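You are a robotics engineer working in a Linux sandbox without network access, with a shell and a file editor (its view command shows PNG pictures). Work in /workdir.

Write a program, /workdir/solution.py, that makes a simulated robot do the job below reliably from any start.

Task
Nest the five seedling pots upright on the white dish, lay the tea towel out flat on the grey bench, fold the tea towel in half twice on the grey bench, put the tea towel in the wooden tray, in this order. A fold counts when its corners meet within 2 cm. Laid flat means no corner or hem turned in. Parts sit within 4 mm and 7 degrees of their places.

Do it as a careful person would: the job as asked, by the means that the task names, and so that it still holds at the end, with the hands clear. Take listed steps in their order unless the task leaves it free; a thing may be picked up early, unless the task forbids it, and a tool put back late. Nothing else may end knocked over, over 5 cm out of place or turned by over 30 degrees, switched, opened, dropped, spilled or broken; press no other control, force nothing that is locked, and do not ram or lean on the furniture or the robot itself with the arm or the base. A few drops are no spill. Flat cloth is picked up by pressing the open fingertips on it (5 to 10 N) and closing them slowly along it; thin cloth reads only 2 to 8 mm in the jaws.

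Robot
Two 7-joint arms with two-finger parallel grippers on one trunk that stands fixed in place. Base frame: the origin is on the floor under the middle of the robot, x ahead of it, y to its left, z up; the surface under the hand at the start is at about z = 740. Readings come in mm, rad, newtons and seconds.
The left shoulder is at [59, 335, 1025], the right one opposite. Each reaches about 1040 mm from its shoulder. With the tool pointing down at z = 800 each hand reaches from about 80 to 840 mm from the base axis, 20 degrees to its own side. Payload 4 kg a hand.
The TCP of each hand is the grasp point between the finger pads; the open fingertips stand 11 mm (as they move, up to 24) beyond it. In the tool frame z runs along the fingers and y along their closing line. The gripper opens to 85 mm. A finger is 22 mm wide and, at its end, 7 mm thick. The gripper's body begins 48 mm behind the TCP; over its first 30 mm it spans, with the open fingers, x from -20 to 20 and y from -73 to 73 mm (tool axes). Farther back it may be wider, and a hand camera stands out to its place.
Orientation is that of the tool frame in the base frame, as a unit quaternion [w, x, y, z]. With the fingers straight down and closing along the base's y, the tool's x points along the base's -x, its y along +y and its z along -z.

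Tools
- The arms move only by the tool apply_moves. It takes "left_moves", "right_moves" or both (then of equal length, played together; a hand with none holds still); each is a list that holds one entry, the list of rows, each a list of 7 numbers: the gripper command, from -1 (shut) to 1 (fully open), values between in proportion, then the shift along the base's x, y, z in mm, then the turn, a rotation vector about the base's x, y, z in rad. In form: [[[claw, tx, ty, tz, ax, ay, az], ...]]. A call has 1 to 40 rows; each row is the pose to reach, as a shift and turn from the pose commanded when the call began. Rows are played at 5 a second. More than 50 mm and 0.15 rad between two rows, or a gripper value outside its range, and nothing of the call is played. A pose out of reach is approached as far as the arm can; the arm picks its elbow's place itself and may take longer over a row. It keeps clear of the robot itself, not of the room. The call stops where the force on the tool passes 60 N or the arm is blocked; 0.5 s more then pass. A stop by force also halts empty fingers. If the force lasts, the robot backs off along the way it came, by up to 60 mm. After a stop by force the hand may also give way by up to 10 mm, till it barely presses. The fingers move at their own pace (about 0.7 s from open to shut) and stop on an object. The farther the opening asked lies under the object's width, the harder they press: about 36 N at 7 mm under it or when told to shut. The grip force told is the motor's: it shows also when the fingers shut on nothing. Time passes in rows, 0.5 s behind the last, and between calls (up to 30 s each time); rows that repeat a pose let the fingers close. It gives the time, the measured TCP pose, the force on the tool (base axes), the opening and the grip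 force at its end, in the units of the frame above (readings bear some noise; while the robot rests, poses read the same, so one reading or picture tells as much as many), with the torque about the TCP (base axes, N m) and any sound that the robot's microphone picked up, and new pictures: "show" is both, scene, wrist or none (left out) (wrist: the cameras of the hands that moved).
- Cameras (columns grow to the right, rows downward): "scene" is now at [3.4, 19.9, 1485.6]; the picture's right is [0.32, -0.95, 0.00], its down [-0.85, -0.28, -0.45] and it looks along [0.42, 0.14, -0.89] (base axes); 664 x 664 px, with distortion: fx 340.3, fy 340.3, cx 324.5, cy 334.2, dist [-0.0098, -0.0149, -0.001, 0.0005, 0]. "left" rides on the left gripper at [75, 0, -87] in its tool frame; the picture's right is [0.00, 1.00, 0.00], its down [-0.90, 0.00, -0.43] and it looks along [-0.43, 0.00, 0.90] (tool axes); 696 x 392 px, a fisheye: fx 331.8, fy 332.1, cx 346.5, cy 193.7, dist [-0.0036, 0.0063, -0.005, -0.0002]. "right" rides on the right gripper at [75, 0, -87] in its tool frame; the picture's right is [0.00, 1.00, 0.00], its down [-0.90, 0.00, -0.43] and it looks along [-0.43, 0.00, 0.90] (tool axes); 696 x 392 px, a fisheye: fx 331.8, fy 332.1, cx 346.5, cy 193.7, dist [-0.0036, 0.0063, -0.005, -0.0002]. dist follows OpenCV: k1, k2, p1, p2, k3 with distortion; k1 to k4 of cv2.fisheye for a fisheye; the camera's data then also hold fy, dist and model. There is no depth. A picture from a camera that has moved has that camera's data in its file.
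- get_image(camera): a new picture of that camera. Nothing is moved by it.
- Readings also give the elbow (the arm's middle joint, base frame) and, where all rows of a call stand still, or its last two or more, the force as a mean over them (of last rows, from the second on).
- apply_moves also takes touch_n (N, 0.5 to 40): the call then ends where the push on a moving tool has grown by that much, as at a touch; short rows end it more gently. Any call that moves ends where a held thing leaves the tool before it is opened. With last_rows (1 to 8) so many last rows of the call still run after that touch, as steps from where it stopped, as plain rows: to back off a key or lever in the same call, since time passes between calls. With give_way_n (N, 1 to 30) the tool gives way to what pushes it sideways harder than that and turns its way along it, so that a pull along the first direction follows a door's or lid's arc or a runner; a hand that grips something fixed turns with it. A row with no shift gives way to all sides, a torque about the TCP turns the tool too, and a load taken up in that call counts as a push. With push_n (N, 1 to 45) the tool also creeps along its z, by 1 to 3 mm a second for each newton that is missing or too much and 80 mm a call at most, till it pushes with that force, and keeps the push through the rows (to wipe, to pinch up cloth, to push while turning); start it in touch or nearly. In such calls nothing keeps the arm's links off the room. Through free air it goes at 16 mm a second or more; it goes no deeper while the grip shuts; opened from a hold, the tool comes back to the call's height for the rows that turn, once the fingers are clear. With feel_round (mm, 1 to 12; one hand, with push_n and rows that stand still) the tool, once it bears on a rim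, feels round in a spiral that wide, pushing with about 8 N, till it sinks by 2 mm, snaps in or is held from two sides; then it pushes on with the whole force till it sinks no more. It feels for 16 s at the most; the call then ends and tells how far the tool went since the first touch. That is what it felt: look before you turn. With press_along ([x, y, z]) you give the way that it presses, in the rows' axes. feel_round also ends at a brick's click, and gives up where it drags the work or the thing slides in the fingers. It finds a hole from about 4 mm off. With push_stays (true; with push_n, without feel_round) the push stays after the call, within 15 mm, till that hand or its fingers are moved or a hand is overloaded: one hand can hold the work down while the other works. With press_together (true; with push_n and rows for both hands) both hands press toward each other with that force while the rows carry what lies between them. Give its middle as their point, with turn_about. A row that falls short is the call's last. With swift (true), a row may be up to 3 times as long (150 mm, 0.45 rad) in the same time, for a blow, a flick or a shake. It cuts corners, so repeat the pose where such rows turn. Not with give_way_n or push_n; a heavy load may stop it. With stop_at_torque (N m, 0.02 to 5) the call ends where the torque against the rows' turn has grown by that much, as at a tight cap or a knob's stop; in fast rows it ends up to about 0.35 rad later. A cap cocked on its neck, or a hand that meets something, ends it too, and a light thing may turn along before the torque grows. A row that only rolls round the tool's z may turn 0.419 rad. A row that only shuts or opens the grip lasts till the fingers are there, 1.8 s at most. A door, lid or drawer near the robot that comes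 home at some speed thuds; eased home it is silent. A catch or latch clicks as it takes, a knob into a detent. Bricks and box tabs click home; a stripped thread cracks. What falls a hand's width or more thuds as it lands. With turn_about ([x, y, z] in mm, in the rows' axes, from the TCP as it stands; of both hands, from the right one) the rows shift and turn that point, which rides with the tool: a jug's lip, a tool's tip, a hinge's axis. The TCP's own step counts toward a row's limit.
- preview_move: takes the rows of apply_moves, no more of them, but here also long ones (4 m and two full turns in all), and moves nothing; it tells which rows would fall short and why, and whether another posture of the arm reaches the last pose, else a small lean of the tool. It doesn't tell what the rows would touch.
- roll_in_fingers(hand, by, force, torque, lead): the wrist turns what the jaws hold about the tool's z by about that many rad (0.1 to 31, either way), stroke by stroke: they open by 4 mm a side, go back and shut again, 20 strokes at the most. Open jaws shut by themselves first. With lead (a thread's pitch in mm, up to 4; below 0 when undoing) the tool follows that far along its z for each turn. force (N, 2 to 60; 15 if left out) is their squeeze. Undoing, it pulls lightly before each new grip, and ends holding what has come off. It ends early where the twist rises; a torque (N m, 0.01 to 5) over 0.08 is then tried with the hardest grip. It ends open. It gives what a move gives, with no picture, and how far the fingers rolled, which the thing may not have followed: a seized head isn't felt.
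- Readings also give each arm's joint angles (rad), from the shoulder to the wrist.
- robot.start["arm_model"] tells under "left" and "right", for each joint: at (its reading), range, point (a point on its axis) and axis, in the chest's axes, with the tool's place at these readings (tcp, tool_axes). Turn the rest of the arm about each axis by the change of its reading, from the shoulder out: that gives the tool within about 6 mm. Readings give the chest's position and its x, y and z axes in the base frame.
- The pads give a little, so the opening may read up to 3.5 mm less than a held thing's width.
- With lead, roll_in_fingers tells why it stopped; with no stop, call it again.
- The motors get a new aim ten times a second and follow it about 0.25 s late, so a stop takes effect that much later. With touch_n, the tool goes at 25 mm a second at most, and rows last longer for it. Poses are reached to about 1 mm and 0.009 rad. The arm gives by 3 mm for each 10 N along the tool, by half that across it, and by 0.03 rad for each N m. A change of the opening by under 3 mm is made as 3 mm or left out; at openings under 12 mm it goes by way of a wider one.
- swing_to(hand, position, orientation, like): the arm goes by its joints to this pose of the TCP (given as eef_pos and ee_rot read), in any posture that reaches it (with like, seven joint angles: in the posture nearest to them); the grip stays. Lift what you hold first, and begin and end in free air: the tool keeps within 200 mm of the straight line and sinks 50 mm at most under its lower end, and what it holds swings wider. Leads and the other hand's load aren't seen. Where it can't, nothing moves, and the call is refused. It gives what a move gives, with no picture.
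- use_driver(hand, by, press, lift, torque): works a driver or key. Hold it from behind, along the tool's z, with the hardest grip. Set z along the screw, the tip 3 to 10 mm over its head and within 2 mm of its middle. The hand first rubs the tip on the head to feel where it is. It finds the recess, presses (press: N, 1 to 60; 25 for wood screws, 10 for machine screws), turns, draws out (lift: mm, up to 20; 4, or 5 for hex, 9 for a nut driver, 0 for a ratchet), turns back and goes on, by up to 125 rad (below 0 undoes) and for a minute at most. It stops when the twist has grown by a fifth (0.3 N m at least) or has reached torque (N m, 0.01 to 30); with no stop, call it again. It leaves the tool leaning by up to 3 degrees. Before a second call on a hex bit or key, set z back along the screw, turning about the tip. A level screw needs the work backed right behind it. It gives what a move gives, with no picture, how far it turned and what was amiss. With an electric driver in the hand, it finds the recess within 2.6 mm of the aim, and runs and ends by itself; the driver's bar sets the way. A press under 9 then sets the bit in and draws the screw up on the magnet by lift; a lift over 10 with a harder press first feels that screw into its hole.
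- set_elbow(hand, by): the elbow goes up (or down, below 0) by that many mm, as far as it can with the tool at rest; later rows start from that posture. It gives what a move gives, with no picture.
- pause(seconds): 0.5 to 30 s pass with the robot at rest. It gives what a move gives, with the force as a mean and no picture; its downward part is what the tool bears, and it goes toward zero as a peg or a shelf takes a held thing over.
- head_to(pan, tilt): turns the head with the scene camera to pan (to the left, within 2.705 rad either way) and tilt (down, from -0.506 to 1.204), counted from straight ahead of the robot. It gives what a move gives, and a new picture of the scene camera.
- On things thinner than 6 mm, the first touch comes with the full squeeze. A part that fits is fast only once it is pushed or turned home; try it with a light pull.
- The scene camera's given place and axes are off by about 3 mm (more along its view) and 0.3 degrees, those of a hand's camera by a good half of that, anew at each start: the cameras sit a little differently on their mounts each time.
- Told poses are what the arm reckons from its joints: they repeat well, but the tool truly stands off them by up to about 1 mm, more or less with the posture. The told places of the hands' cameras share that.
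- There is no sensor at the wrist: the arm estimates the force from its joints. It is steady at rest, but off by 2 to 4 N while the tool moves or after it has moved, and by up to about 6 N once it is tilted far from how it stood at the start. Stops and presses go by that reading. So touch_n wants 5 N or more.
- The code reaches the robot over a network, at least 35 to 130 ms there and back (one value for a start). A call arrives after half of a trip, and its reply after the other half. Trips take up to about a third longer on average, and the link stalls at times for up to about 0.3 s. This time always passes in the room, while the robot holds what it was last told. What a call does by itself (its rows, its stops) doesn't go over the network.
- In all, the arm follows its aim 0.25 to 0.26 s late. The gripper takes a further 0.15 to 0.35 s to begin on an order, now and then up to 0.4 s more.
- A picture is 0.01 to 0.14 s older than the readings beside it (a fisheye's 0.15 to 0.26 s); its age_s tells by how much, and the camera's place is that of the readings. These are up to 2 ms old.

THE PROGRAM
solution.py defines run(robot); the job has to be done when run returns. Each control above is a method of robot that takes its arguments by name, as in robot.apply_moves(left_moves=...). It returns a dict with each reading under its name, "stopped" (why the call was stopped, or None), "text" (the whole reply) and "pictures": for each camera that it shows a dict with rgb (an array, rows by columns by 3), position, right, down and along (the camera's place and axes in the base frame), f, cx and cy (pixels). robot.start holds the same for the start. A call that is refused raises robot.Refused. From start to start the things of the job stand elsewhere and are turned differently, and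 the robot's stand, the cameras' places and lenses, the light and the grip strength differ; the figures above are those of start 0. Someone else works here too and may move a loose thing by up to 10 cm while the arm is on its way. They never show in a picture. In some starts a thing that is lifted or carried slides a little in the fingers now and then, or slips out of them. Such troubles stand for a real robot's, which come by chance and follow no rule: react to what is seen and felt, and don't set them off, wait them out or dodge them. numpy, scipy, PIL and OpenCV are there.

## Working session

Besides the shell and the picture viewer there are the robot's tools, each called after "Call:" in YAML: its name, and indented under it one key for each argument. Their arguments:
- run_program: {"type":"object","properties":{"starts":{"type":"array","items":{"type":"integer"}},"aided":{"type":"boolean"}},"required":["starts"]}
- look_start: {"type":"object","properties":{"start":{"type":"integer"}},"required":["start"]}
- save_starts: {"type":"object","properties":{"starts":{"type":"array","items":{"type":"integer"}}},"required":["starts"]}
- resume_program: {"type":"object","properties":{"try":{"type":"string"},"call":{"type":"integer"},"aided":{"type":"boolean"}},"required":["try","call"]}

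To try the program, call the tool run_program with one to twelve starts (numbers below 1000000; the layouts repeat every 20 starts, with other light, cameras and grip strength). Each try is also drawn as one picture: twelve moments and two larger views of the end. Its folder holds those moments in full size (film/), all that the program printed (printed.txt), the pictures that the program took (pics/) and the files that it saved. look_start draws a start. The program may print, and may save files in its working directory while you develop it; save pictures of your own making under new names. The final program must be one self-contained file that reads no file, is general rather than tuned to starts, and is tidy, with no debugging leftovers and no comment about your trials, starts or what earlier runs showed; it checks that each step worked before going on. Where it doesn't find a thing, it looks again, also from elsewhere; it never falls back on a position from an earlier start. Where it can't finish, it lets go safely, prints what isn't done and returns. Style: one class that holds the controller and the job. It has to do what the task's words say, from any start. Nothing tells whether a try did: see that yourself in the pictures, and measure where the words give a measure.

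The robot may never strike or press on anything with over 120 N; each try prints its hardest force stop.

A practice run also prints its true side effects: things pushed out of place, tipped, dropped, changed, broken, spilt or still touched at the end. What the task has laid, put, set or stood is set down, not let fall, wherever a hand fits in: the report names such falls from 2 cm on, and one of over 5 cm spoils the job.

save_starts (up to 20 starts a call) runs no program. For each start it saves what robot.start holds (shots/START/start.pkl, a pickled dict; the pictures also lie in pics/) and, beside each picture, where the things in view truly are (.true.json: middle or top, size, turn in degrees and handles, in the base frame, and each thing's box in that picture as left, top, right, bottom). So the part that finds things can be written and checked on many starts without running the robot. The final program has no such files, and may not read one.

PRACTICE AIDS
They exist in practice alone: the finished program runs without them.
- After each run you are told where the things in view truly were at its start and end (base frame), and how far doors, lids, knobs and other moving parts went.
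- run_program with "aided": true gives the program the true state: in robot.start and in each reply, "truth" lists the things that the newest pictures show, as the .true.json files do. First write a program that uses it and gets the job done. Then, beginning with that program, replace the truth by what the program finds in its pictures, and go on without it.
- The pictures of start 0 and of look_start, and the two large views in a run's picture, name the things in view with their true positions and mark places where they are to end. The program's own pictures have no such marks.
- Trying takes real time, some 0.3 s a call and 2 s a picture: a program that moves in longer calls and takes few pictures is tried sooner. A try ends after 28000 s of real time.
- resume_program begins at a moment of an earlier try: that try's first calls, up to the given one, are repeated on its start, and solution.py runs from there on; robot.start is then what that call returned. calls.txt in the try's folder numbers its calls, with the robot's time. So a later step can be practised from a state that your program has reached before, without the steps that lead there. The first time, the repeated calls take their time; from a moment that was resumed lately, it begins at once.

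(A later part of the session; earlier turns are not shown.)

```bash
cd /workdir; ls; ls dev runs viz | head -120; cat dev/base.py
```

```text
dev
pics
runs
shots
solution.py
start0
viz
dev:
base.py
e1.py
e2.py
e3.py
e4.py
e5.py
e6.py
e7.py
e8.py
geo.py
sheet.py
space.py

runs:
002_start0
003_start0
004_start0
005_start0
005_start9
006_start9
007_start0
008_start0
009_start0
010_start0
010_start10
010_start18
010_start2
010_start3
010_start4
010_start5
010_start7

viz:
a.png
scenes0.png
scenes1.png
scenes2.png
scenes3.png
import time, pickle, os
import numpy as np
import cv2
from scipy.spatial.transform import Rotation as Rot

HANDS = ("left", "right")
DOWN = Rot.from_quat([0, 1, 0, 0])


def down(yaw=0.0):
    return Rot.from_rotvec([0, 0, yaw]) * DOWN


def tool(z, y):
    z = np.array(z, float); z /= np.linalg.norm(z)
    y = np.array(y, float); y -= z * (y @ z); y /= np.linalg.norm(y)
    return Rot.from_matrix(np.c_[np.cross(y, z), y, z])


def claw_of(gap):
    return float(np.clip(gap / 42.5 - 1, -1, 1))


class Base:
    def __init__(self, robot):
        self.robot = robot
        self.now = robot.start
        self.aim = {h: self.measured(h) for h in HANDS}
        self.claw = {h: (1.0 if self.now[h + "_finger_force"] < 5 and self.now[h + "_finger_gap"] > 80 else
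                         -1.0 if self.now[h + "_finger_gap"] < 12 else claw_of(self.now[h + "_finger_gap"])) for h in HANDS}
        self.t0 = time.time()
        self.n = 0

    def measured(self, h):
        w, x, y, z = self.now[h + "_ee_rot"]
        return np.array(self.now[h + "_eef_pos"], float), Rot.from_quat([x, y, z, w])

    def pos(self, h):
        return self.aim[h][0].copy()

    def log(self, tag, h=None):
        s = self.now
        txt = f"[{s['time_s']:.1f}s real {time.time()-self.t0:.0f}] {tag}"
        for k in ([h] if h else HANDS):
            txt += f" | {k[0]} {s[k+'_eef_pos']} F{s[k+'_contact_force']} gap {s[k+'_finger_gap']} gf {s[k+'_finger_force']}"
        if s.get("stopped"):
            txt += f" STOP {s['stopped']}"
        print(txt, flush=True)

    def play(self, paths, **kw):
        """paths: hand -> list of (pos, rot, claw)."""
        n = max(len(p) for p in paths.values())
        paths = {h: p + [p[-1]] * (n - len(p)) for h, p in paths.items()}
        for i in range(0, n, 40):
            args = {}
            for h, p in paths.items():
                p0, r0 = self.aim[h]
                args[h + "_moves"] = [[[float(c), *map(float, q - p0), *map(float, (r * r0.inv()).as_rotvec())] for q, r, c in p[i:i + 40]]]
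            self.now = self.robot.apply_moves(**args, **kw)
            for h, p in paths.items():
                q, r, c = p[i:i + 40][-1]
                self.claw[h] = c
                m = self.measured(h)
                off = np.linalg.norm(m[0] - q) > 6 or (m[1] * r.inv()).magnitude() > 0.06
                far = np.linalg.norm(m[0] - q) > 15 or (m[1] * r.inv()).magnitude() > 0.1
                self.aim[h] = m if self.now["stopped"] or far or "push_n" in kw else (np.array(q, float), r)
                if off and not self.now["stopped"] and "push_n" not in kw:
                    print("   fell short", h, m[0], q, (m[1] * r.inv()).magnitude())
            if self.now["stopped"]:
                return False
        return True

    def go(self, step=40.0, turn=0.12, rows=1, hold=0, opts=None, **goals):
        """goals: hand=(pos, rot, claw) or list of those (way points); None keeps."""
        goals = {h: (g if isinstance(g, list) else [g]) for h, g in goals.items()}
        legs = max(len(g) for g in goals.values())
        cur = {h: (*self.aim[h], self.claw[h]) for h in goals}
        paths = {h: [] for h in goals}
        for k in range(legs):
            nxt = {}
            for h, g in goals.items():
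                w = tuple(g[min(k, len(g) - 1)]) + (None, None)
                nxt[h] = (cur[h][0] if w[0] is None else np.array(w[0], float), cur[h][1] if w[1] is None else w[1], cur[h][2] if w[2] is None else w[2])
            n = max(rows, *[int(np.ceil(max(np.linalg.norm(nxt[h][0] - cur[h][0]) / step, (nxt[h][1] * cur[h][1].inv()).magnitude() / turn))) for h in goals])
            for h in goals:
                rv = (nxt[h][1] * cur[h][1].inv()).as_rotvec()
                for t in np.arange(1, n + 1) / n:
                    paths[h].append((cur[h][0] + t * (nxt[h][0] - cur[h][0]), Rot.from_rotvec(t * rv) * cur[h][1], cur[h][2] + t * (nxt[h][2] - cur[h][2])))
            cur = nxt
        for h in goals:
            paths[h] += [paths[h][-1]] * hold
        return self.play(paths, **(opts or {}))

    def swing(self, h, p, r, like=None):
        x, y, z, w = r.as_quat()
        kw = {} if like is None else {"like": list(map(float, like))}
        self.now = self.robot.swing_to(hand=h, position=list(map(float, p)), orientation=[w, x, y, z], **kw)
        self.aim[h] = self.measured(h)

    def snap(self, cam, tag=""):
        r = self.robot.get_image(camera=cam)
        pic = r["pictures"][cam]
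        self.n += 1
        keep = {k: v for k, v in self.now.items() if k not in ("pictures", "text", "arm_model", "truth")}
        pickle.dump({"pic": pic, "truth": r.get("truth"), "state": keep}, open(f"s{self.n:03d}_{tag}_{cam}.pkl", "wb"))
        self.truth = r.get("truth")
        for t in self.things("tea towel"):
            print("   towel", tag, t.get("own_corners"), "open", t.get("lies_open"), "top", t.get("top_z"), {k: v for k, v in t.items() if k not in ("name", "own_corners", "lies_open", "top_z", "box", "corners", "centre")})
        return pic

    def things(self, name, truth=None):
        truth = truth or getattr(self, "truth", None) or self.robot.start.get("truth") or []
        if isinstance(truth, dict):
            truth = truth.get("things") or [t for v in truth.values() for t in (v["things"] if isinstance(v, dict) else v)]
        return [t for t in truth if t["name"] == name]

    def corners(self, cam="scene", tag=""):
        self.snap(cam, tag)
        return np.array(self.things("tea towel")[0]["own_corners"])

    def pinch(self, spots, gap=40, push=7, rows=4, z0=785):
        """spots: hand -> (xy, rot)"""
        c = claw_of(gap)
        self.go(**{h: ([*xy[:2], z0 + 30], r, c) for h, (xy, r) in spots.items()})
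        self.go(**{h: ([*xy[:2], z0 - 12], r, c) for h, (xy, r) in spots.items()}, step=20)
        for h, (xy, r) in spots.items():
            self.go(**{h: ([*xy[:2], 750], r, c)}, step=3, opts=dict(touch_n=5))
            self.log("touch", h)
            self.go(**{h: (None, None, -1)}, rows=rows, hold=1, opts=dict(push_n=push))
            self.log("pinch", h)


def lean(r, toward, angle):
    t = np.array([toward[0], toward[1], 0.0]); t /= np.linalg.norm(t)
    return Rot.from_rotvec(np.cross([0, 0, -1], t) * angle) * r


def unit(v):
    return np.array(v, float) / np.linalg.norm(v)


def yaw_for(close, near=-np.pi):
    a = np.arctan2(close[1], close[0]) - np.pi / 2
    return near + (a - near + np.pi / 2) % np.pi - np.pi / 2


def frame(c, i, j, k):
    e1 = unit(np.r_[(c[j] - c[i])[:2], 0])
    e2 = np.array([e1[1], -e1[0], 0])
    return e1, (e2 if e2 @ (c[k] - c[i]) > 0 else -e2)
```

```bash
cd /workdir; cat dev/e8.py; cat dev/geo.py; cat dev/sheet.py
```

```text
VARIANTS = {
    (501.5, 560.8): dict(q=40, un=True, f1=50, f2=60, p2=10),
    (483.9, 576.7): dict(q=40, un=False, f1=40, f2=85, p2=10),
    (324.1, 481.3): dict(q=30, un=True, f1=60, f2=85, p2=6),
    (440.7, 617.1): dict(q=60, un=True, f1=50, f2=60, p2=6),
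    (398.1, 579.6): dict(q=30, un=False, f1=30, f2=60, p2=16),
    (427.7, 617.1): dict(q=50, un=True, f1=50, f2=85, p2=16),
    (384.3, 547.1): dict(q=50, un=False, f1=70, f2=45, p2=10),
    (461.5, 527.1): dict(q=40, un=True, f1=50, f2=72, p2=10),
}


def tipz(gap):
    return float(np.interp(gap, [0, 30, 45, 60, 85], [765.5, 765, 763.5, 760.3, 752]))


def pinch(b, spots, gap=60, push=9, z0=830):
    c = claw_of(gap)
    b.go(**{h: [([*xy[:2], z0], r, c), ([*xy[:2], tipz(gap) + 5],)] for h, (xy, r) in spots.items()}, turn=0.145)
    b.go(**{h: (None,) for h in spots}, rows=3, opts=dict(push_n=push))
    b.log("press")
    b.go(**{h: (None, None, -1) for h in spots}, rows=1, opts=dict(push_n=push))
    b.log("pinch")


def both(b, way, **kw):
    return b.go(left=[w[0] for w in way], right=[w[1] for w in way], **kw)


def run(robot):
    V = VARIANTS[tuple(robot.start["left_eef_pos"][:2])]
    print(V)
    b = Base(robot)
    b.now = robot.head_to(pan=0.3, tilt=1.0)
    R, RL, RR = down(-np.pi + 0.01), down(-1.5 * np.pi + 0.02), down(-0.5 * np.pi)
    def held(*hs):
        ok = all(b.now[h + "_finger_gap"] > 0.6 for h in hs)
        if not ok: print("LOST", hs)
        return ok
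    def survey(tag, x=450):
        b.go(left=[(b.pos("left") * [1, 1, 0] + [0, 0, 900],), ([330, 560, 1050], None, 1)], right=[(b.pos("right") * [1, 1, 0] + [0, 0, 900],), ([x, 60, 1090], lean(RR, [0, 1], 0.35), 1)], step=48, turn=0.145)
        return b.corners("right", tag)
    b.go(left=[([450, 400, 950], down(-1.5)), ([450, 290, 900], R)], right=[([400, -150, 1000], down(-1.5)), ([400, -150, 1000], R)], turn=0.145)
    pinch(b, {"left": ([448, 280], R)}, gap=55)
    b.go(left=[([448, 280, 850], R), ([380, 130, 1380], lean(R, [1, -0.6], 1.1))], step=40, hold=5)
    b.log("hang")
    b.go(left=[([380, 150, 1330],), ([380, 260, 1290],), ([380, 400, 1180], lean(R, [1, -0.6], 0.9))], step=25, hold=1)
    for k in range(3):
        b.go(right=([380, 100, 900], R, 1))
        c = b.corners("right", "tip")
        d = unit((c[0] - c[2])[:2])
        pinch(b, {"right": (c[2][:2] + d * (38 + 12 * k), down(yaw_for(d)))}, gap=65, push=10)
        if held("right"): break
    b.go(right=([*b.pos("right")[:2], 830],), step=30)
    Rr = b.aim["right"][1]
    b.go(left=([450, 400, 1080], lean(R, [0, -1], 0.5)), right=([450, -100, 1080], lean(Rr, [0, 1], 0.5)), step=35, hold=3)
    b.log("diag")
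    b.snap("scene", "diag")
    both(b, [(([x, 400, z],), ([x, -100, z],)) for x, z in [(490, 1060), (390, 990), (290, 890)]], step=30)
    b.go(right=[([300, 0, 820],), ([300, 0, 820], None, 0.2), ([300, 0, 820],), ([300, 0, 820],), ([300, 20, 900],), ([400, 200, 900], R)], step=30)
    c = b.corners("right", "peak")
    e1, e2 = frame(c, 3, 0, 2)
    for k in range(3):
        pinch(b, {"right": (c[3] + e1 * (16 + 5 * k) + e2 * 32, down(yaw_for(e2, -np.pi / 2)))}, gap=50 + 10 * k)
        if held("right"): break
    b.go(right=([*b.pos("right")[:2], 830],), step=30)
    def pair(x, z, a, w=135, rl=R): return (([x, 200 + w, z], lean(rl, [1, 0], a)), ([x, 200 - w, z], lean(RR, [1, 0], a)))
    both(b, [(([400, 400, 1000],), ([400, 150, 1000],)), pair(600, 1290, 0.9, 125)], step=40, hold=2)
    both(b, [pair(600, 1290, 0.9, 175)], step=5, opts=dict(touch_n=5))
    b.log("stretched")
    w = (b.pos("left")[1] - b.pos("right")[1]) / 2 - 6
    b.snap("scene", "high")
    both(b, [pair(690, 1260, 1.0, w), pair(630, 1200, 0.9, w), pair(500, 1090, 0.6, w), pair(360, 940, 0.2, w), pair(290, 800, 0, w)], step=30)
    b.log("laid1")
    b.go(left=(None, None, 0.2), right=(None, None, 0.2))
    c = survey("lay1")
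    def ends(c, i, j): return (i, j) if c[i][1] > c[j][1] else (j, i)
    il, ir = ends(c, 1, 2)
    spots = {}
    for h, i, j, near in (("left", il, ir, -4.6), ("right", ir, il, -np.pi / 2)):
        e1, e2 = frame(c, i, j, 0)
        spots[h] = (c[i] + e1 * 15 + e2 * (V["q"] / 2 + 8), down(yaw_for(e2, near)))
    pinch(b, spots, gap=V["q"])
    b.snap("right", "q"); b.snap("left", "q")
    if not held("left", "right"): return
    w = np.linalg.norm(spots["left"][0] - spots["right"][0]) / 2 - 2
    def pair2(x, z, a): return (([x, 200 + w, z], lean(RL, [1, -1], a)), ([x, 200 - w, z], lean(RR, [0.4, 1], a)))
    both(b, [((b.pos("left") + [0, 0, 40],), (b.pos("right") + [0, 0, 40],)), pair2(420, 1100, 0.3), pair2(330, 1270, 0.7)], step=40, hold=2)
    b.log("high2"); print(b.now["left_joint angles"], b.now["right_joint angles"])
    b.snap("scene", "high2")
    both(b, [pair2(240, 1260, 0.7), pair2(240, 1225, 0.7), pair2(300, 1180, 0.6), pair2(430, 1060, 0.4), pair2(560, 900, 0.1), pair2(650, 790, 0), pair2(665, 770, 0)], step=28)
    b.log("laid2")
    b.snap("right", "laid2")
    if V["un"]:
        b.go(left=(None,), right=(None,), rows=3, opts=dict(push_n=5))
        b.go(left=(None, None, claw_of(V["q"])), right=(None, None, claw_of(V["q"])), opts=dict(push_n=5))
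    else:
        b.go(left=(None, None, claw_of(V["q"])), right=(None, None, claw_of(V["q"])))
    b.log("released")
    c = survey("flat")
    il, ir = ends(c, 1, 2)
    ml, mr = (c[il] + c[{1: 0, 2: 3}[il]]) / 2, (c[ir] + c[{1: 0, 2: 3}[ir]]) / 2
    e1 = unit(ml - mr); e2 = np.array([e1[1], -e1[0], 0])
    pinch(b, {"left": (ml - e1 * 18, down(yaw_for(e2, -4.6))), "right": (mr + e1 * 18, down(yaw_for(e2, -np.pi / 2)))}, gap=V["f1"])
    b.snap("right", "f1")
    if not held("left", "right"): return
    w = np.linalg.norm(ml - mr) / 2 - 19
    def pair3(x, z): return (([x, 190 + w, z], RL), ([x, 190 - w, z], RR))
    both(b, [((b.pos("left") + [0, 0, 100],), (b.pos("right") + [0, 0, 100],)), pair3(450, 1030), pair3(600, 1020)], step=25, hold=3)
    b.snap("scene", "f1hang")
    both(b, [pair3(590, 1000), pair3(530, 960), pair3(420, 860), pair3(340, 785), pair3(320, 772)], step=20)
    b.log("fold1")
    b.go(left=(None, None, claw_of(40)), right=(None, None, claw_of(40)))
    c = survey("fold1")
    print("FOLD1", np.linalg.norm(c[0] - c[1]), np.linalg.norm(c[2] - c[3]))
    il, ir = ends(c, 1, 2)
    m = c.mean(0); e1 = unit(np.r_[(c[il] - c[ir])[:2], 0]); e2 = np.array([e1[1], -e1[0], 0])
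    pinch(b, {"left": (m - e2 * 215, down(yaw_for(e1, -np.pi))), "right": (m - e2 * 22, down(yaw_for(e1, -np.pi)))}, gap=V["f2"], push=V["p2"])
    b.snap("right", "f2"); b.snap("left", "f2")
    if not held("left", "right"): return
    def pair4(y, z, x=330): return (([x, y, z], R), ([x + 193, y, z], R))
    both(b, [((b.pos("left") + [0, 0, 80],), (b.pos("right") + [0, 0, 80],)), pair4(190, 945), pair4(270, 940)], step=20, hold=3)
    b.log("f2hang")
    b.snap("scene", "f2hang")
    both(b, [pair4(260, 920), pair4(220, 890), pair4(150, 820), pair4(110, 776)], step=18)
    b.go(left=(None, None, claw_of(40)), right=(None, None, claw_of(40)))
    c = survey("fold2")
    print("FOLD2", max(np.linalg.norm(p - q) for p in c for q in c))
    b.log("end")
import numpy as np, cv2, pickle
from scipy.spatial.transform import Rotation as Rot

def project(pic, P):
    P = np.asarray(P, float)
    d = P - pic["position"]
    x, y, z = d @ pic["right"], d @ pic["down"], d @ pic["along"]
    k = pic["dist"]
    if pic["model"] == "fisheye":
        r = np.hypot(x, y) + 1e-9
        t = np.arctan2(r, z)
        s = t * (1 + k[0] * t**2 + k[1] * t**4 + k[2] * t**6 + k[3] * t**8) / r
        u, v = x * s, y * s
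    else:
        z = np.maximum(z, 1e-3)
        a, b = x / z, y / z
        r2 = np.minimum(a * a + b * b, 2.5)
        s = 1 + k[0] * r2 + k[1] * r2**2 + k[4] * r2**3
        u = a * s + 2 * k[2] * a * b + k[3] * (r2 + 2 * a * a)
        v = b * s + k[2] * (r2 + 2 * b * b) + 2 * k[3] * a * b
    return np.stack([pic["f"] * u + pic["cx"], pic["fy"] * v + pic["cy"]], -1)

def ortho(pic, x0, x1, y0, y1, z=741, res=1.0):
    xs = np.arange(x1, x0, -res); ys = np.arange(y1, y0, -res)
    X, Y = np.meshgrid(xs, ys, indexing="ij")
    uv = project(pic, np.stack([X, Y, np.full_like(X, z)], -1)).astype(np.float32)
    return cv2.remap(pic["rgb"], uv[..., 0], uv[..., 1], cv2.INTER_CUBIC)

def load(f):
    return pickle.load(open(f, "rb"))

MODEL = load("/workdir/shots/0/start.pkl")["arm_model"]
CHEST = np.array([0, 0, 1024.7])

def fk(h, q):
    m = MODEL[h]
    R, t = np.eye(3), np.zeros(3)
    pts, axes = [], []
    for p, a, q0, qi in zip(m["point"], m["axis"], m["at"], q):
        p, a = np.array(p), np.array(a)
        pts.append(R @ p + t + CHEST); axes.append(R @ a)
        Ri = Rot.from_rotvec(a * (qi - q0)).as_matrix()
        t = R @ (p - Ri @ p) + t
        R = R @ Ri
    return R @ m["tcp"] + t + CHEST, R @ np.array(m["tool_axes"]).T, np.array(pts), np.array(axes)

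def ik(h, p, r, q, iters=60):
    q = np.array(q, float)
    lo, hi = np.array(MODEL[h]["range"]).T
    for _ in range(iters):
        P, R, pts, axes = fk(h, q)
        e = np.r_[(p - P) / 300, Rot.from_matrix(r.as_matrix() @ R.T).as_rotvec()]
        if np.linalg.norm(e) < 1e-3: break
        J = np.vstack([np.cross(axes, P - pts).T / 300, axes.T])
        free = np.ones(7)
        for _ in range(2):
            Jf = J * free
            dq = Jf.T @ np.linalg.solve(Jf @ Jf.T + 0.003 * np.eye(6), e)
            free = free * ~(((q <= lo + 0.02) & (dq < 0)) | ((q >= hi - 0.02) & (dq > 0)))
        q = np.clip(q + dq * min(1, 0.3 / max(np.abs(dq).max(), 1e-9)), lo + 0.02, hi - 0.02)
    return q, np.linalg.norm(e[:3]) * 300, np.linalg.norm(e[3:])
import sys, glob, cv2, numpy as np, os
# sheet.py out cols scale files...
out, cols, scale = sys.argv[1], int(sys.argv[2]), float(sys.argv[3])
ims = []
for f in sys.argv[4:]:
    if f.endswith('.pkl'):
        import pickle
        im = pickle.load(open(f, 'rb'))['pic']['rgb'][:, :, ::-1].copy()
    else:
        im = cv2.imread(f)
    im = cv2.resize(im, None, fx=scale, fy=scale, interpolation=cv2.INTER_AREA if scale < 1 else cv2.INTER_CUBIC)
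    cv2.putText(im, os.path.basename(f)[:-4], (4, 14), 0, 0.5, (0, 0, 255), 1)
    ims.append(im)
rows = []
for i in range(0, len(ims), cols):
    r = ims[i:i + cols]
    h = max(a.shape[0] for a in r)
    rows.append(np.hstack([np.pad(a, ((0, h - a.shape[0]), (0, 0), (0, 0))) for a in r]))
w = max(r.shape[1] for r in rows)
cv2.imwrite(out, np.vstack([np.pad(r, ((0, 0), (0, w - r.shape[1]), (0, 0))) for r in rows]))
```

```bash
cd /workdir; for s in 0 3 5 7 10 2; do echo == $s; head -12 runs/010_start$s/printed.txt | cut -c1-330; done; ls runs/010_start4; head -30 runs/010_start0/calls.txt | cut -c1-250
```

```text
== 0
{'q': 40, 'un': True, 'f1': 50, 'f2': 60, 'p2': 10}
[8.8s real 18] press | l [447.7, 279.3, 765.7] F[-2.1, 0.2, 7.8] gap 56.0 gf 1.9 | r [399.7, -150.3, 999.9] F[0.4, -1.2, 0.1] gap 85.3 gf 0.1
[11.1s real 29] pinch | l [449.4, 278.6, 768.3] F[0.5, -1.7, 9.1] gap 0.3 gf 33.5 | r [399.8, -150.4, 999.9] F[0.4, -1.2, 0.1] gap 85.3 gf 0.1
[13.9s real 43] hang | l [406.2, 193.0, 1160.5] F[-0.5, 0.6, -1.8] gap 0.0 gf 24.4 | r [399.9, -150.2, 999.9] F[0.1, -1.1, 0.8] gap 85.3 gf 0.0 STOP stopped in row 12 (left hand): the held thing left the tool; the commanded pose is now the measured one
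   towel tip [[531.0, 223.0, 741.0], [386.0, 156.0, 741.0], [528.0, 65.0, 741.0], [471.0, 110.0, 773.0]] open 0.21 top 810.0 {}
[25.5s real 69] press | l [379.8, 400.1, 1180.0] F[-1.2, 0.4, -0.1] gap 0.0 gf 24.3 | r [529.0, 104.6, 759.8] F[-0.7, -1.7, 8.3] gap 65.5 gf 2.6
[29.2s real 83] pinch | l [379.9, 400.2, 1179.9] F[-1.1, 0.2, 0.0] gap 0.0 gf 24.5 | r [529.5, 106.6, 766.9] F[0.7, -0.4, 1.5] gap 0.0 gf 0.0 STOP stopped in row 1 (right hand): the held thing left the tool; the commanded pose is now the measured one
LOST ('right',)
   towel tip [[535.0, 226.0, 741.0], [386.0, 157.0, 741.0], [529.0, 84.0, 741.0], [475.0, 106.0, 771.0]] open 0.23 top 811.0 {}
[34.4s real 96] press | l [379.8, 400.1, 1180.0] F[-1.4, 0.0, -0.1] gap 0.0 gf 24.7 | r [531.8, 136.5, 758.9] F[-0.2, -0.2, 7.3] gap 66.1 gf 2.4
[36.8s real 105] pinch | l [379.8, 400.2, 1180.0] F[-1.3, 0.1, -0.2] gap 0.0 gf 24.2 | r [532.6, 138.3, 766.1] F[0.2, 2.0, 11.3] gap 10.7 gf 34.0
   fell short right [531.3 133.6 820.4] [532.6 138.3 830. ] 0.016610060947931198
== 3
{'q': 30, 'un': True, 'f1': 60, 'f2': 85, 'p2': 6}
[9.0s real 20] press | l [447.8, 279.0, 764.8] F[-0.9, 0.1, 8.0] gap 56.4 gf 2.3 | r [400.0, -149.9, 1000.1] F[0.0, -1.9, -1.7] gap 85.2 gf 0.0
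[11.2s real 28] pinch | l [449.7, 277.8, 769.4] F[-0.5, -2.6, 9.2] gap 0.0 gf 25.1 | r [400.1, -149.9, 1000.2] F[0.1, -2.0, -1.7] gap 85.2 gf 0.1
[12.4s real 32] hang | l [445.8, 282.1, 840.4] F[1.1, -1.1, -1.0] gap 0.0 gf 25.3 | r [400.1, -149.8, 1000.1] F[0.0, -1.2, -2.0] gap 85.2 gf 0.0 STOP stopped in row 3 (left hand): the held thing left the tool; the commanded pose is now the measured one
   fell short left [ 387.3  165.4 1272. ] [ 380.  400. 1180.] 0.9003755596219017
   towel tip [[443.0, 345.0, 741.0], [386.0, 165.0, 742.0], [526.0, 60.0, 741.0], [456.0, 167.0, 796.0]] open 0.24 top 807.0 {}
[23.5s real 54] press | l [387.1, 165.4, 1272.0] F[0.2, -0.7, 0.0] gap 0.0 gf 25.1 | r [516.3, 98.3, 759.9] F[-2.1, -1.3, 6.5] gap 66.5 gf 3.2
[27.1s real 70] pinch | l [387.1, 165.5, 1272.0] F[0.2, -0.7, 0.0] gap 0.0 gf 24.9 | r [517.9, 100.0, 767.3] F[0.8, 0.7, 9.3] gap 3.6 gf 30.6
   fell short right [515.   96.8 819.8] [517.9 100.  830. ] 0.01660361947585966
   fell short right [ 447.5 -103.2 1070.1] [ 450. -100. 1080.] 0.020697071817468743
[32.3s real 93] diag | l [450.1, 400.1, 1079.9] F[-0.4, 1.3, 0.7] gap 0.0 gf 25.3 | r [447.5, -103.2, 1070.1] F[3.5, -0.5, -3.8] gap 3.6 gf 30.5
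   towel diag [[505.0, 20.0, 741.0], [374.0, -108.0, 770.0], [472.0, -73.0, 951.0], [401.0, -71.0, 913.0]] open 0.13 top 1064.0 {}
== 5
{'q': 30, 'un': False, 'f1': 30, 'f2': 60, 'p2': 16}
[8.8s real 19] press | l [448.4, 279.7, 766.1] F[-1.6, -1.2, 7.7] gap 55.5 gf 1.8 | r [400.1, -150.5, 1000.4] F[-0.3, 0.5, -0.3] gap 85.2 gf 0.1
[11.0s real 29] pinch | l [448.6, 279.0, 768.0] F[-0.6, -1.2, 8.0] gap 0.0 gf 33.9 | r [400.1, -150.6, 1000.4] F[-0.2, 0.4, -0.1] gap 85.2 gf 0.1
[11.9s real 34] hang | l [447.1, 280.6, 834.7] F[-0.6, 0.0, 0.4] gap 0.0 gf 33.9 | r [400.2, -150.5, 1000.4] F[0.1, 0.0, -0.3] gap 85.2 gf 0.1 STOP stopped in row 3 (left hand): the held thing left the tool; the commanded pose is now the measured one
   fell short left [ 387.2  166.  1271.2] [ 380.  400. 1180.] 0.898966042313194
   towel tip [[450.0, 330.0, 741.0], [386.0, 158.0, 742.0], [528.0, 65.0, 741.0], [443.0, 170.0, 801.0]] open 0.23 top 804.0 {}
[22.9s real 59] press | l [387.3, 166.0, 1270.9] F[-0.4, -0.1, 1.8] gap 0.0 gf 33.7 | r [517.8, 102.9, 761.0] F[-0.9, -1.0, 8.3] gap 65.7 gf 2.3
[26.0s real 75] pinch | l [387.2, 166.0, 1271.0] F[-0.5, -0.2, 1.8] gap 0.0 gf 33.1 | r [519.2, 105.0, 769.0] F[-0.4, 1.7, 11.1] gap 4.3 gf 21.9
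   fell short right [517.3 101.3 820.7] [519.2 105.  830. ] 0.015626876975917615
   fell short right [ 448.3 -103.8 1071. ] [ 450. -100. 1080.] 0.016964685787509884
[30.3s real 98] diag | l [451.0, 399.9, 1079.7] F[-1.1, -0.8, 1.7] gap 0.0 gf 33.9 | r [448.3, -103.8, 1071.0] F[1.2, -0.9, -0.3] gap 3.7 gf 42.1
   towel diag [[497.0, -46.0, 741.0], [359.0, -95.0, 762.0], [499.0, -85.0, 970.0], [506.0, -82.0, 909.0]] open 0.1 top 1072.0 {}
== 7
{'q': 50, 'un': True, 'f1': 50, 'f2': 85, 'p2': 16}
[8.9s real 16] press | l [448.3, 279.5, 765.6] F[-2.5, -0.8, 7.9] gap 56.2 gf 1.4 | r [400.1, -150.0, 999.9] F[-0.4, 0.6, -0.6] gap 85.1 gf 0.1
[11.9s real 29] pinch | l [449.3, 278.8, 768.3] F[-0.9, -0.6, 8.2] gap 0.0 gf 14.3 | r [400.1, -150.1, 999.9] F[-0.4, 0.5, -0.2] gap 85.1 gf 0.0
[13.1s real 35] hang | l [446.3, 280.9, 840.2] F[-1.0, 0.2, -0.5] gap 0.0 gf 14.4 | r [400.2, -149.9, 999.9] F[-0.1, 0.9, 0.7] gap 85.1 gf 0.0 STOP stopped in row 3 (left hand): the held thing left the tool; the commanded pose is now the measured one
   fell short left [ 387.6  165.2 1271.8] [ 380.  400. 1180.] 0.902780517058112
   towel tip [[448.0, 330.0, 741.0], [387.0, 157.0, 742.0], [528.0, 63.0, 741.0], [440.0, 170.0, 799.0]] open 0.23 top 804.0 {}
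[23.6s real 58] press | l [387.4, 165.3, 1271.9] F[-1.0, 0.2, 0.3] gap 0.0 gf 14.4 | r [517.4, 101.0, 759.8] F[-1.8, 0.1, 7.5] gap 66.1 gf 1.7
[27.0s real 73] pinch | l [387.4, 165.2, 1271.9] F[-1.1, 0.1, 0.2] gap 0.0 gf 14.1 | r [519.5, 100.5, 767.0] F[-0.9, -1.3, 9.3] gap 2.3 gf 19.9
   fell short right [517.3  99.1 822.6] [519.5 100.5 830. ] 0.00848286834149206
   fell short right [ 447.7 -101.2 1072.6] [ 450. -100. 1080.] 0.013724524558931141
[31.4s real 94] diag | l [450.1, 399.8, 1080.2] F[0.2, 0.9, 1.6] gap 0.0 gf 14.5 | r [447.7, -101.2, 1072.6] F[-1.5, 0.7, -1.0] gap 2.3 gf 19.7
   towel diag [[462.0, 159.0, 741.0], [381.0, -39.0, 741.0], [453.0, -98.0, 945.0], [491.0, -49.0, 760.0]] open 0.23 top 1062.0 {}
== 10
{'q': 50, 'un': False, 'f1': 70, 'f2': 45, 'p2': 10}
[8.8s real 20] press | l [448.4, 279.3, 765.9] F[-3.1, -0.6, 9.2] gap 56.1 gf 1.9 | r [400.0, -150.4, 1000.3] F[0.1, -0.1, 0.4] gap 85.2 gf 0.1
[10.8s real 29] pinch | l [449.1, 279.2, 768.2] F[-1.2, -0.8, 9.2] gap 0.3 gf 44.1 | r [400.0, -150.4, 1000.3] F[0.6, -0.2, 0.5] gap 85.2 gf 0.0
[14.3s real 49] hang | l [385.5, 146.3, 1322.0] F[-2.9, -0.3, 3.9] gap 0.0 gf 35.0 | r [400.0, -150.3, 1000.3] F[-0.4, 1.0, -0.5] gap 85.2 gf 0.0 STOP stopped in row 16 (left hand): the held thing left the tool; the commanded pose is now the measured one
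   towel tip [[375.0, 359.0, 741.0], [318.0, 223.0, 741.0], [527.0, 61.0, 741.0], [433.0, 257.0, 741.0]] open 0.26 top 811.0 {}
[24.4s real 72] press | l [379.5, 400.0, 1179.8] F[-2.0, -0.5, 4.8] gap 0.0 gf 35.4 | r [510.7, 94.9, 758.9] F[-1.0, -2.0, 8.9] gap 66.3 gf 3.1
[25.9s real 77] pinch | l [379.5, 399.9, 1179.7] F[-2.0, -0.4, 4.9] gap 0.0 gf 35.6 | r [513.9, 94.2, 765.5] F[2.6, -2.1, 12.1] gap 0.0 gf 32.3
LOST ('right',)
   fell short right [375.4 100.2 892. ] [380. 100. 900.] 0.010770090880524726
   towel tip [[375.0, 359.0, 741.0], [318.0, 223.0, 741.0], [518.0, 74.0, 741.0], [433.0, 257.0, 741.0]] open 0.26 top 809.0 {}
   fell short right [491.7 120.3 758.6] [495.57661947 118.68995419 763.64      ] 0.01723374468205004
[30.6s real 94] press | l [379.5, 399.9, 1179.8] F[-1.9, -0.3, 4.6] gap 0.0 gf 34.8 | r [491.7, 120.4, 758.3] F[-1.9, -0.4, 10.3] gap 66.0 gf 3.6
== 2
{'q': 40, 'un': False, 'f1': 40, 'f2': 85, 'p2': 10}
[9.2s real 16] press | l [447.7, 278.9, 766.4] F[-2.0, -0.7, 8.8] gap 55.9 gf 2.7 | r [399.7, -150.2, 999.9] F[0.5, -1.0, 2.1] gap 85.2 gf 0.1
[15.0s real 38] pinch | l [448.9, 280.5, 768.9] F[-1.0, 1.1, 9.0] gap 3.6 gf 13.0 | r [399.7, -150.1, 999.9] F[0.7, -0.8, 2.1] gap 85.2 gf 0.0
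[20.0s real 63] hang | l [378.3, 129.2, 1375.7] F[-0.3, 0.9, -1.4] gap 3.6 gf 11.9 | r [399.9, -150.1, 999.9] F[1.4, -0.4, 0.5] gap 85.2 gf 0.1
   towel tip [[412.0, 394.0, 1173.0], [362.0, 339.0, 741.0], [482.0, 339.0, 741.0], [418.0, 357.0, 1016.0]] open 0.09 top 1175.0 {}
   fell short right [432.2 291.9 848.4] [452.11990312 362.47721897 763.64      ] 0.24307131669142
[30.7s real 103] press | l [378.8, 399.2, 1176.1] F[-0.9, -0.3, 0.4] gap 3.6 gf 12.3 | r [432.2, 291.7, 833.1] F[1.6, -0.8, 0.1] gap 65.3 gf 0.1
[32.6s real 109] pinch | l [378.8, 399.2, 1176.1] F[-0.8, -0.4, 0.2] gap 3.6 gf 11.6 | r [432.5, 292.0, 829.0] F[0.2, -1.3, 1.1] gap 0.0 gf 19.3
LOST ('right',)
   towel tip [[412.0, 393.0, 1173.0], [361.0, 339.0, 741.0], [482.0, 339.0, 741.0], [418.0, 357.0, 1016.0]] open 0.09 top 1175.0 {}
   fell short right [424.5 295.2 848.7] [442.41088722 369.54017271 763.64      ] 0.2500252058793461
[39.7s real 136] press | l [378.8, 399.2, 1176.1] F[1.3, -0.6, 0.4] gap 3.6 gf 12.1 | r [424.6, 295.7, 832.2] F[1.0, -0.8, 0.5] gap 64.8 gf 0.0
calls.txt
film
film.png
pics
printed.txt
s001_tip_right.pkl
s002_diag_scene.pkl
s003_peak_right.pkl
s004_high_scene.pkl
s005_lay1_right.pkl
s006_q_right.pkl
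s007_q_left.pkl
s008_high2_scene.pkl
s009_laid2_right.pkl
s010_flat_right.pkl
s011_f1_right.pkl
s012_f1hang_scene.pkl
s013_fold1_right.pkl
s014_f2_right.pkl
s015_f2_left.pkl
solution.py
1 1.1 s head_to
2 6.3 s apply_moves
3 7.6 s apply_moves
4 8.8 s apply_moves
5 11.1 s apply_moves
6 13.9 s apply_moves
7 18.9 s apply_moves
8 21.6 s apply_moves
9 21.6 s get_image
10 24.3 s apply_moves
11 25.5 s apply_moves
12 29.2 s apply_moves
13 31.0 s apply_moves
14 31.0 s get_image
15 33.1 s apply_moves
16 34.4 s apply_moves
17 36.8 s apply_moves
18 38.0 s apply_moves
19 41.3 s apply_moves
20 41.4 s get_image
21 44.3 s apply_moves
22 49.5 s apply_moves
23 49.5 s get_image
24 55.4 s apply_moves
25 57.1 s apply_moves
26 59.7 s apply_moves
27 61.6 s apply_moves
28 66.7 s apply_moves
29 69.3 s apply_moves
30 69.3 s get_image
```

View /workdir/start0/pics/000_scene.png

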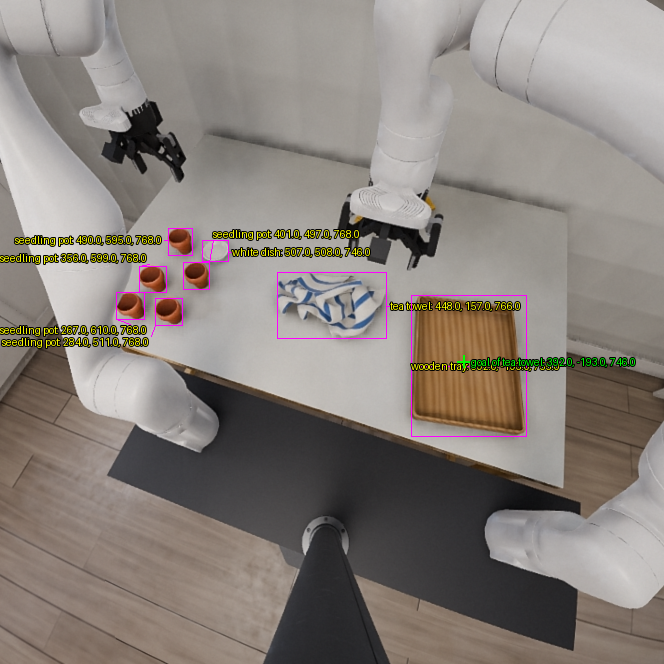

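```bash
cd /workdir; r=runs/010_start4; python dev/sheet.py viz/a.png 2 1.0 $r/s001*.pkl $r/s003*.pkl $r/s005*.pkl $r/s006*.pkl $r/s010*.pkl $r/s011*.pkl $r/s013*.pkl $r/s014*.pkl; python dev/sheet.py viz/b.png 2 1.0 $r/s002*.pkl $r/s004*.pkl $r/s008*.pkl $r/s012*.pkl
```

```text
(no output)
```

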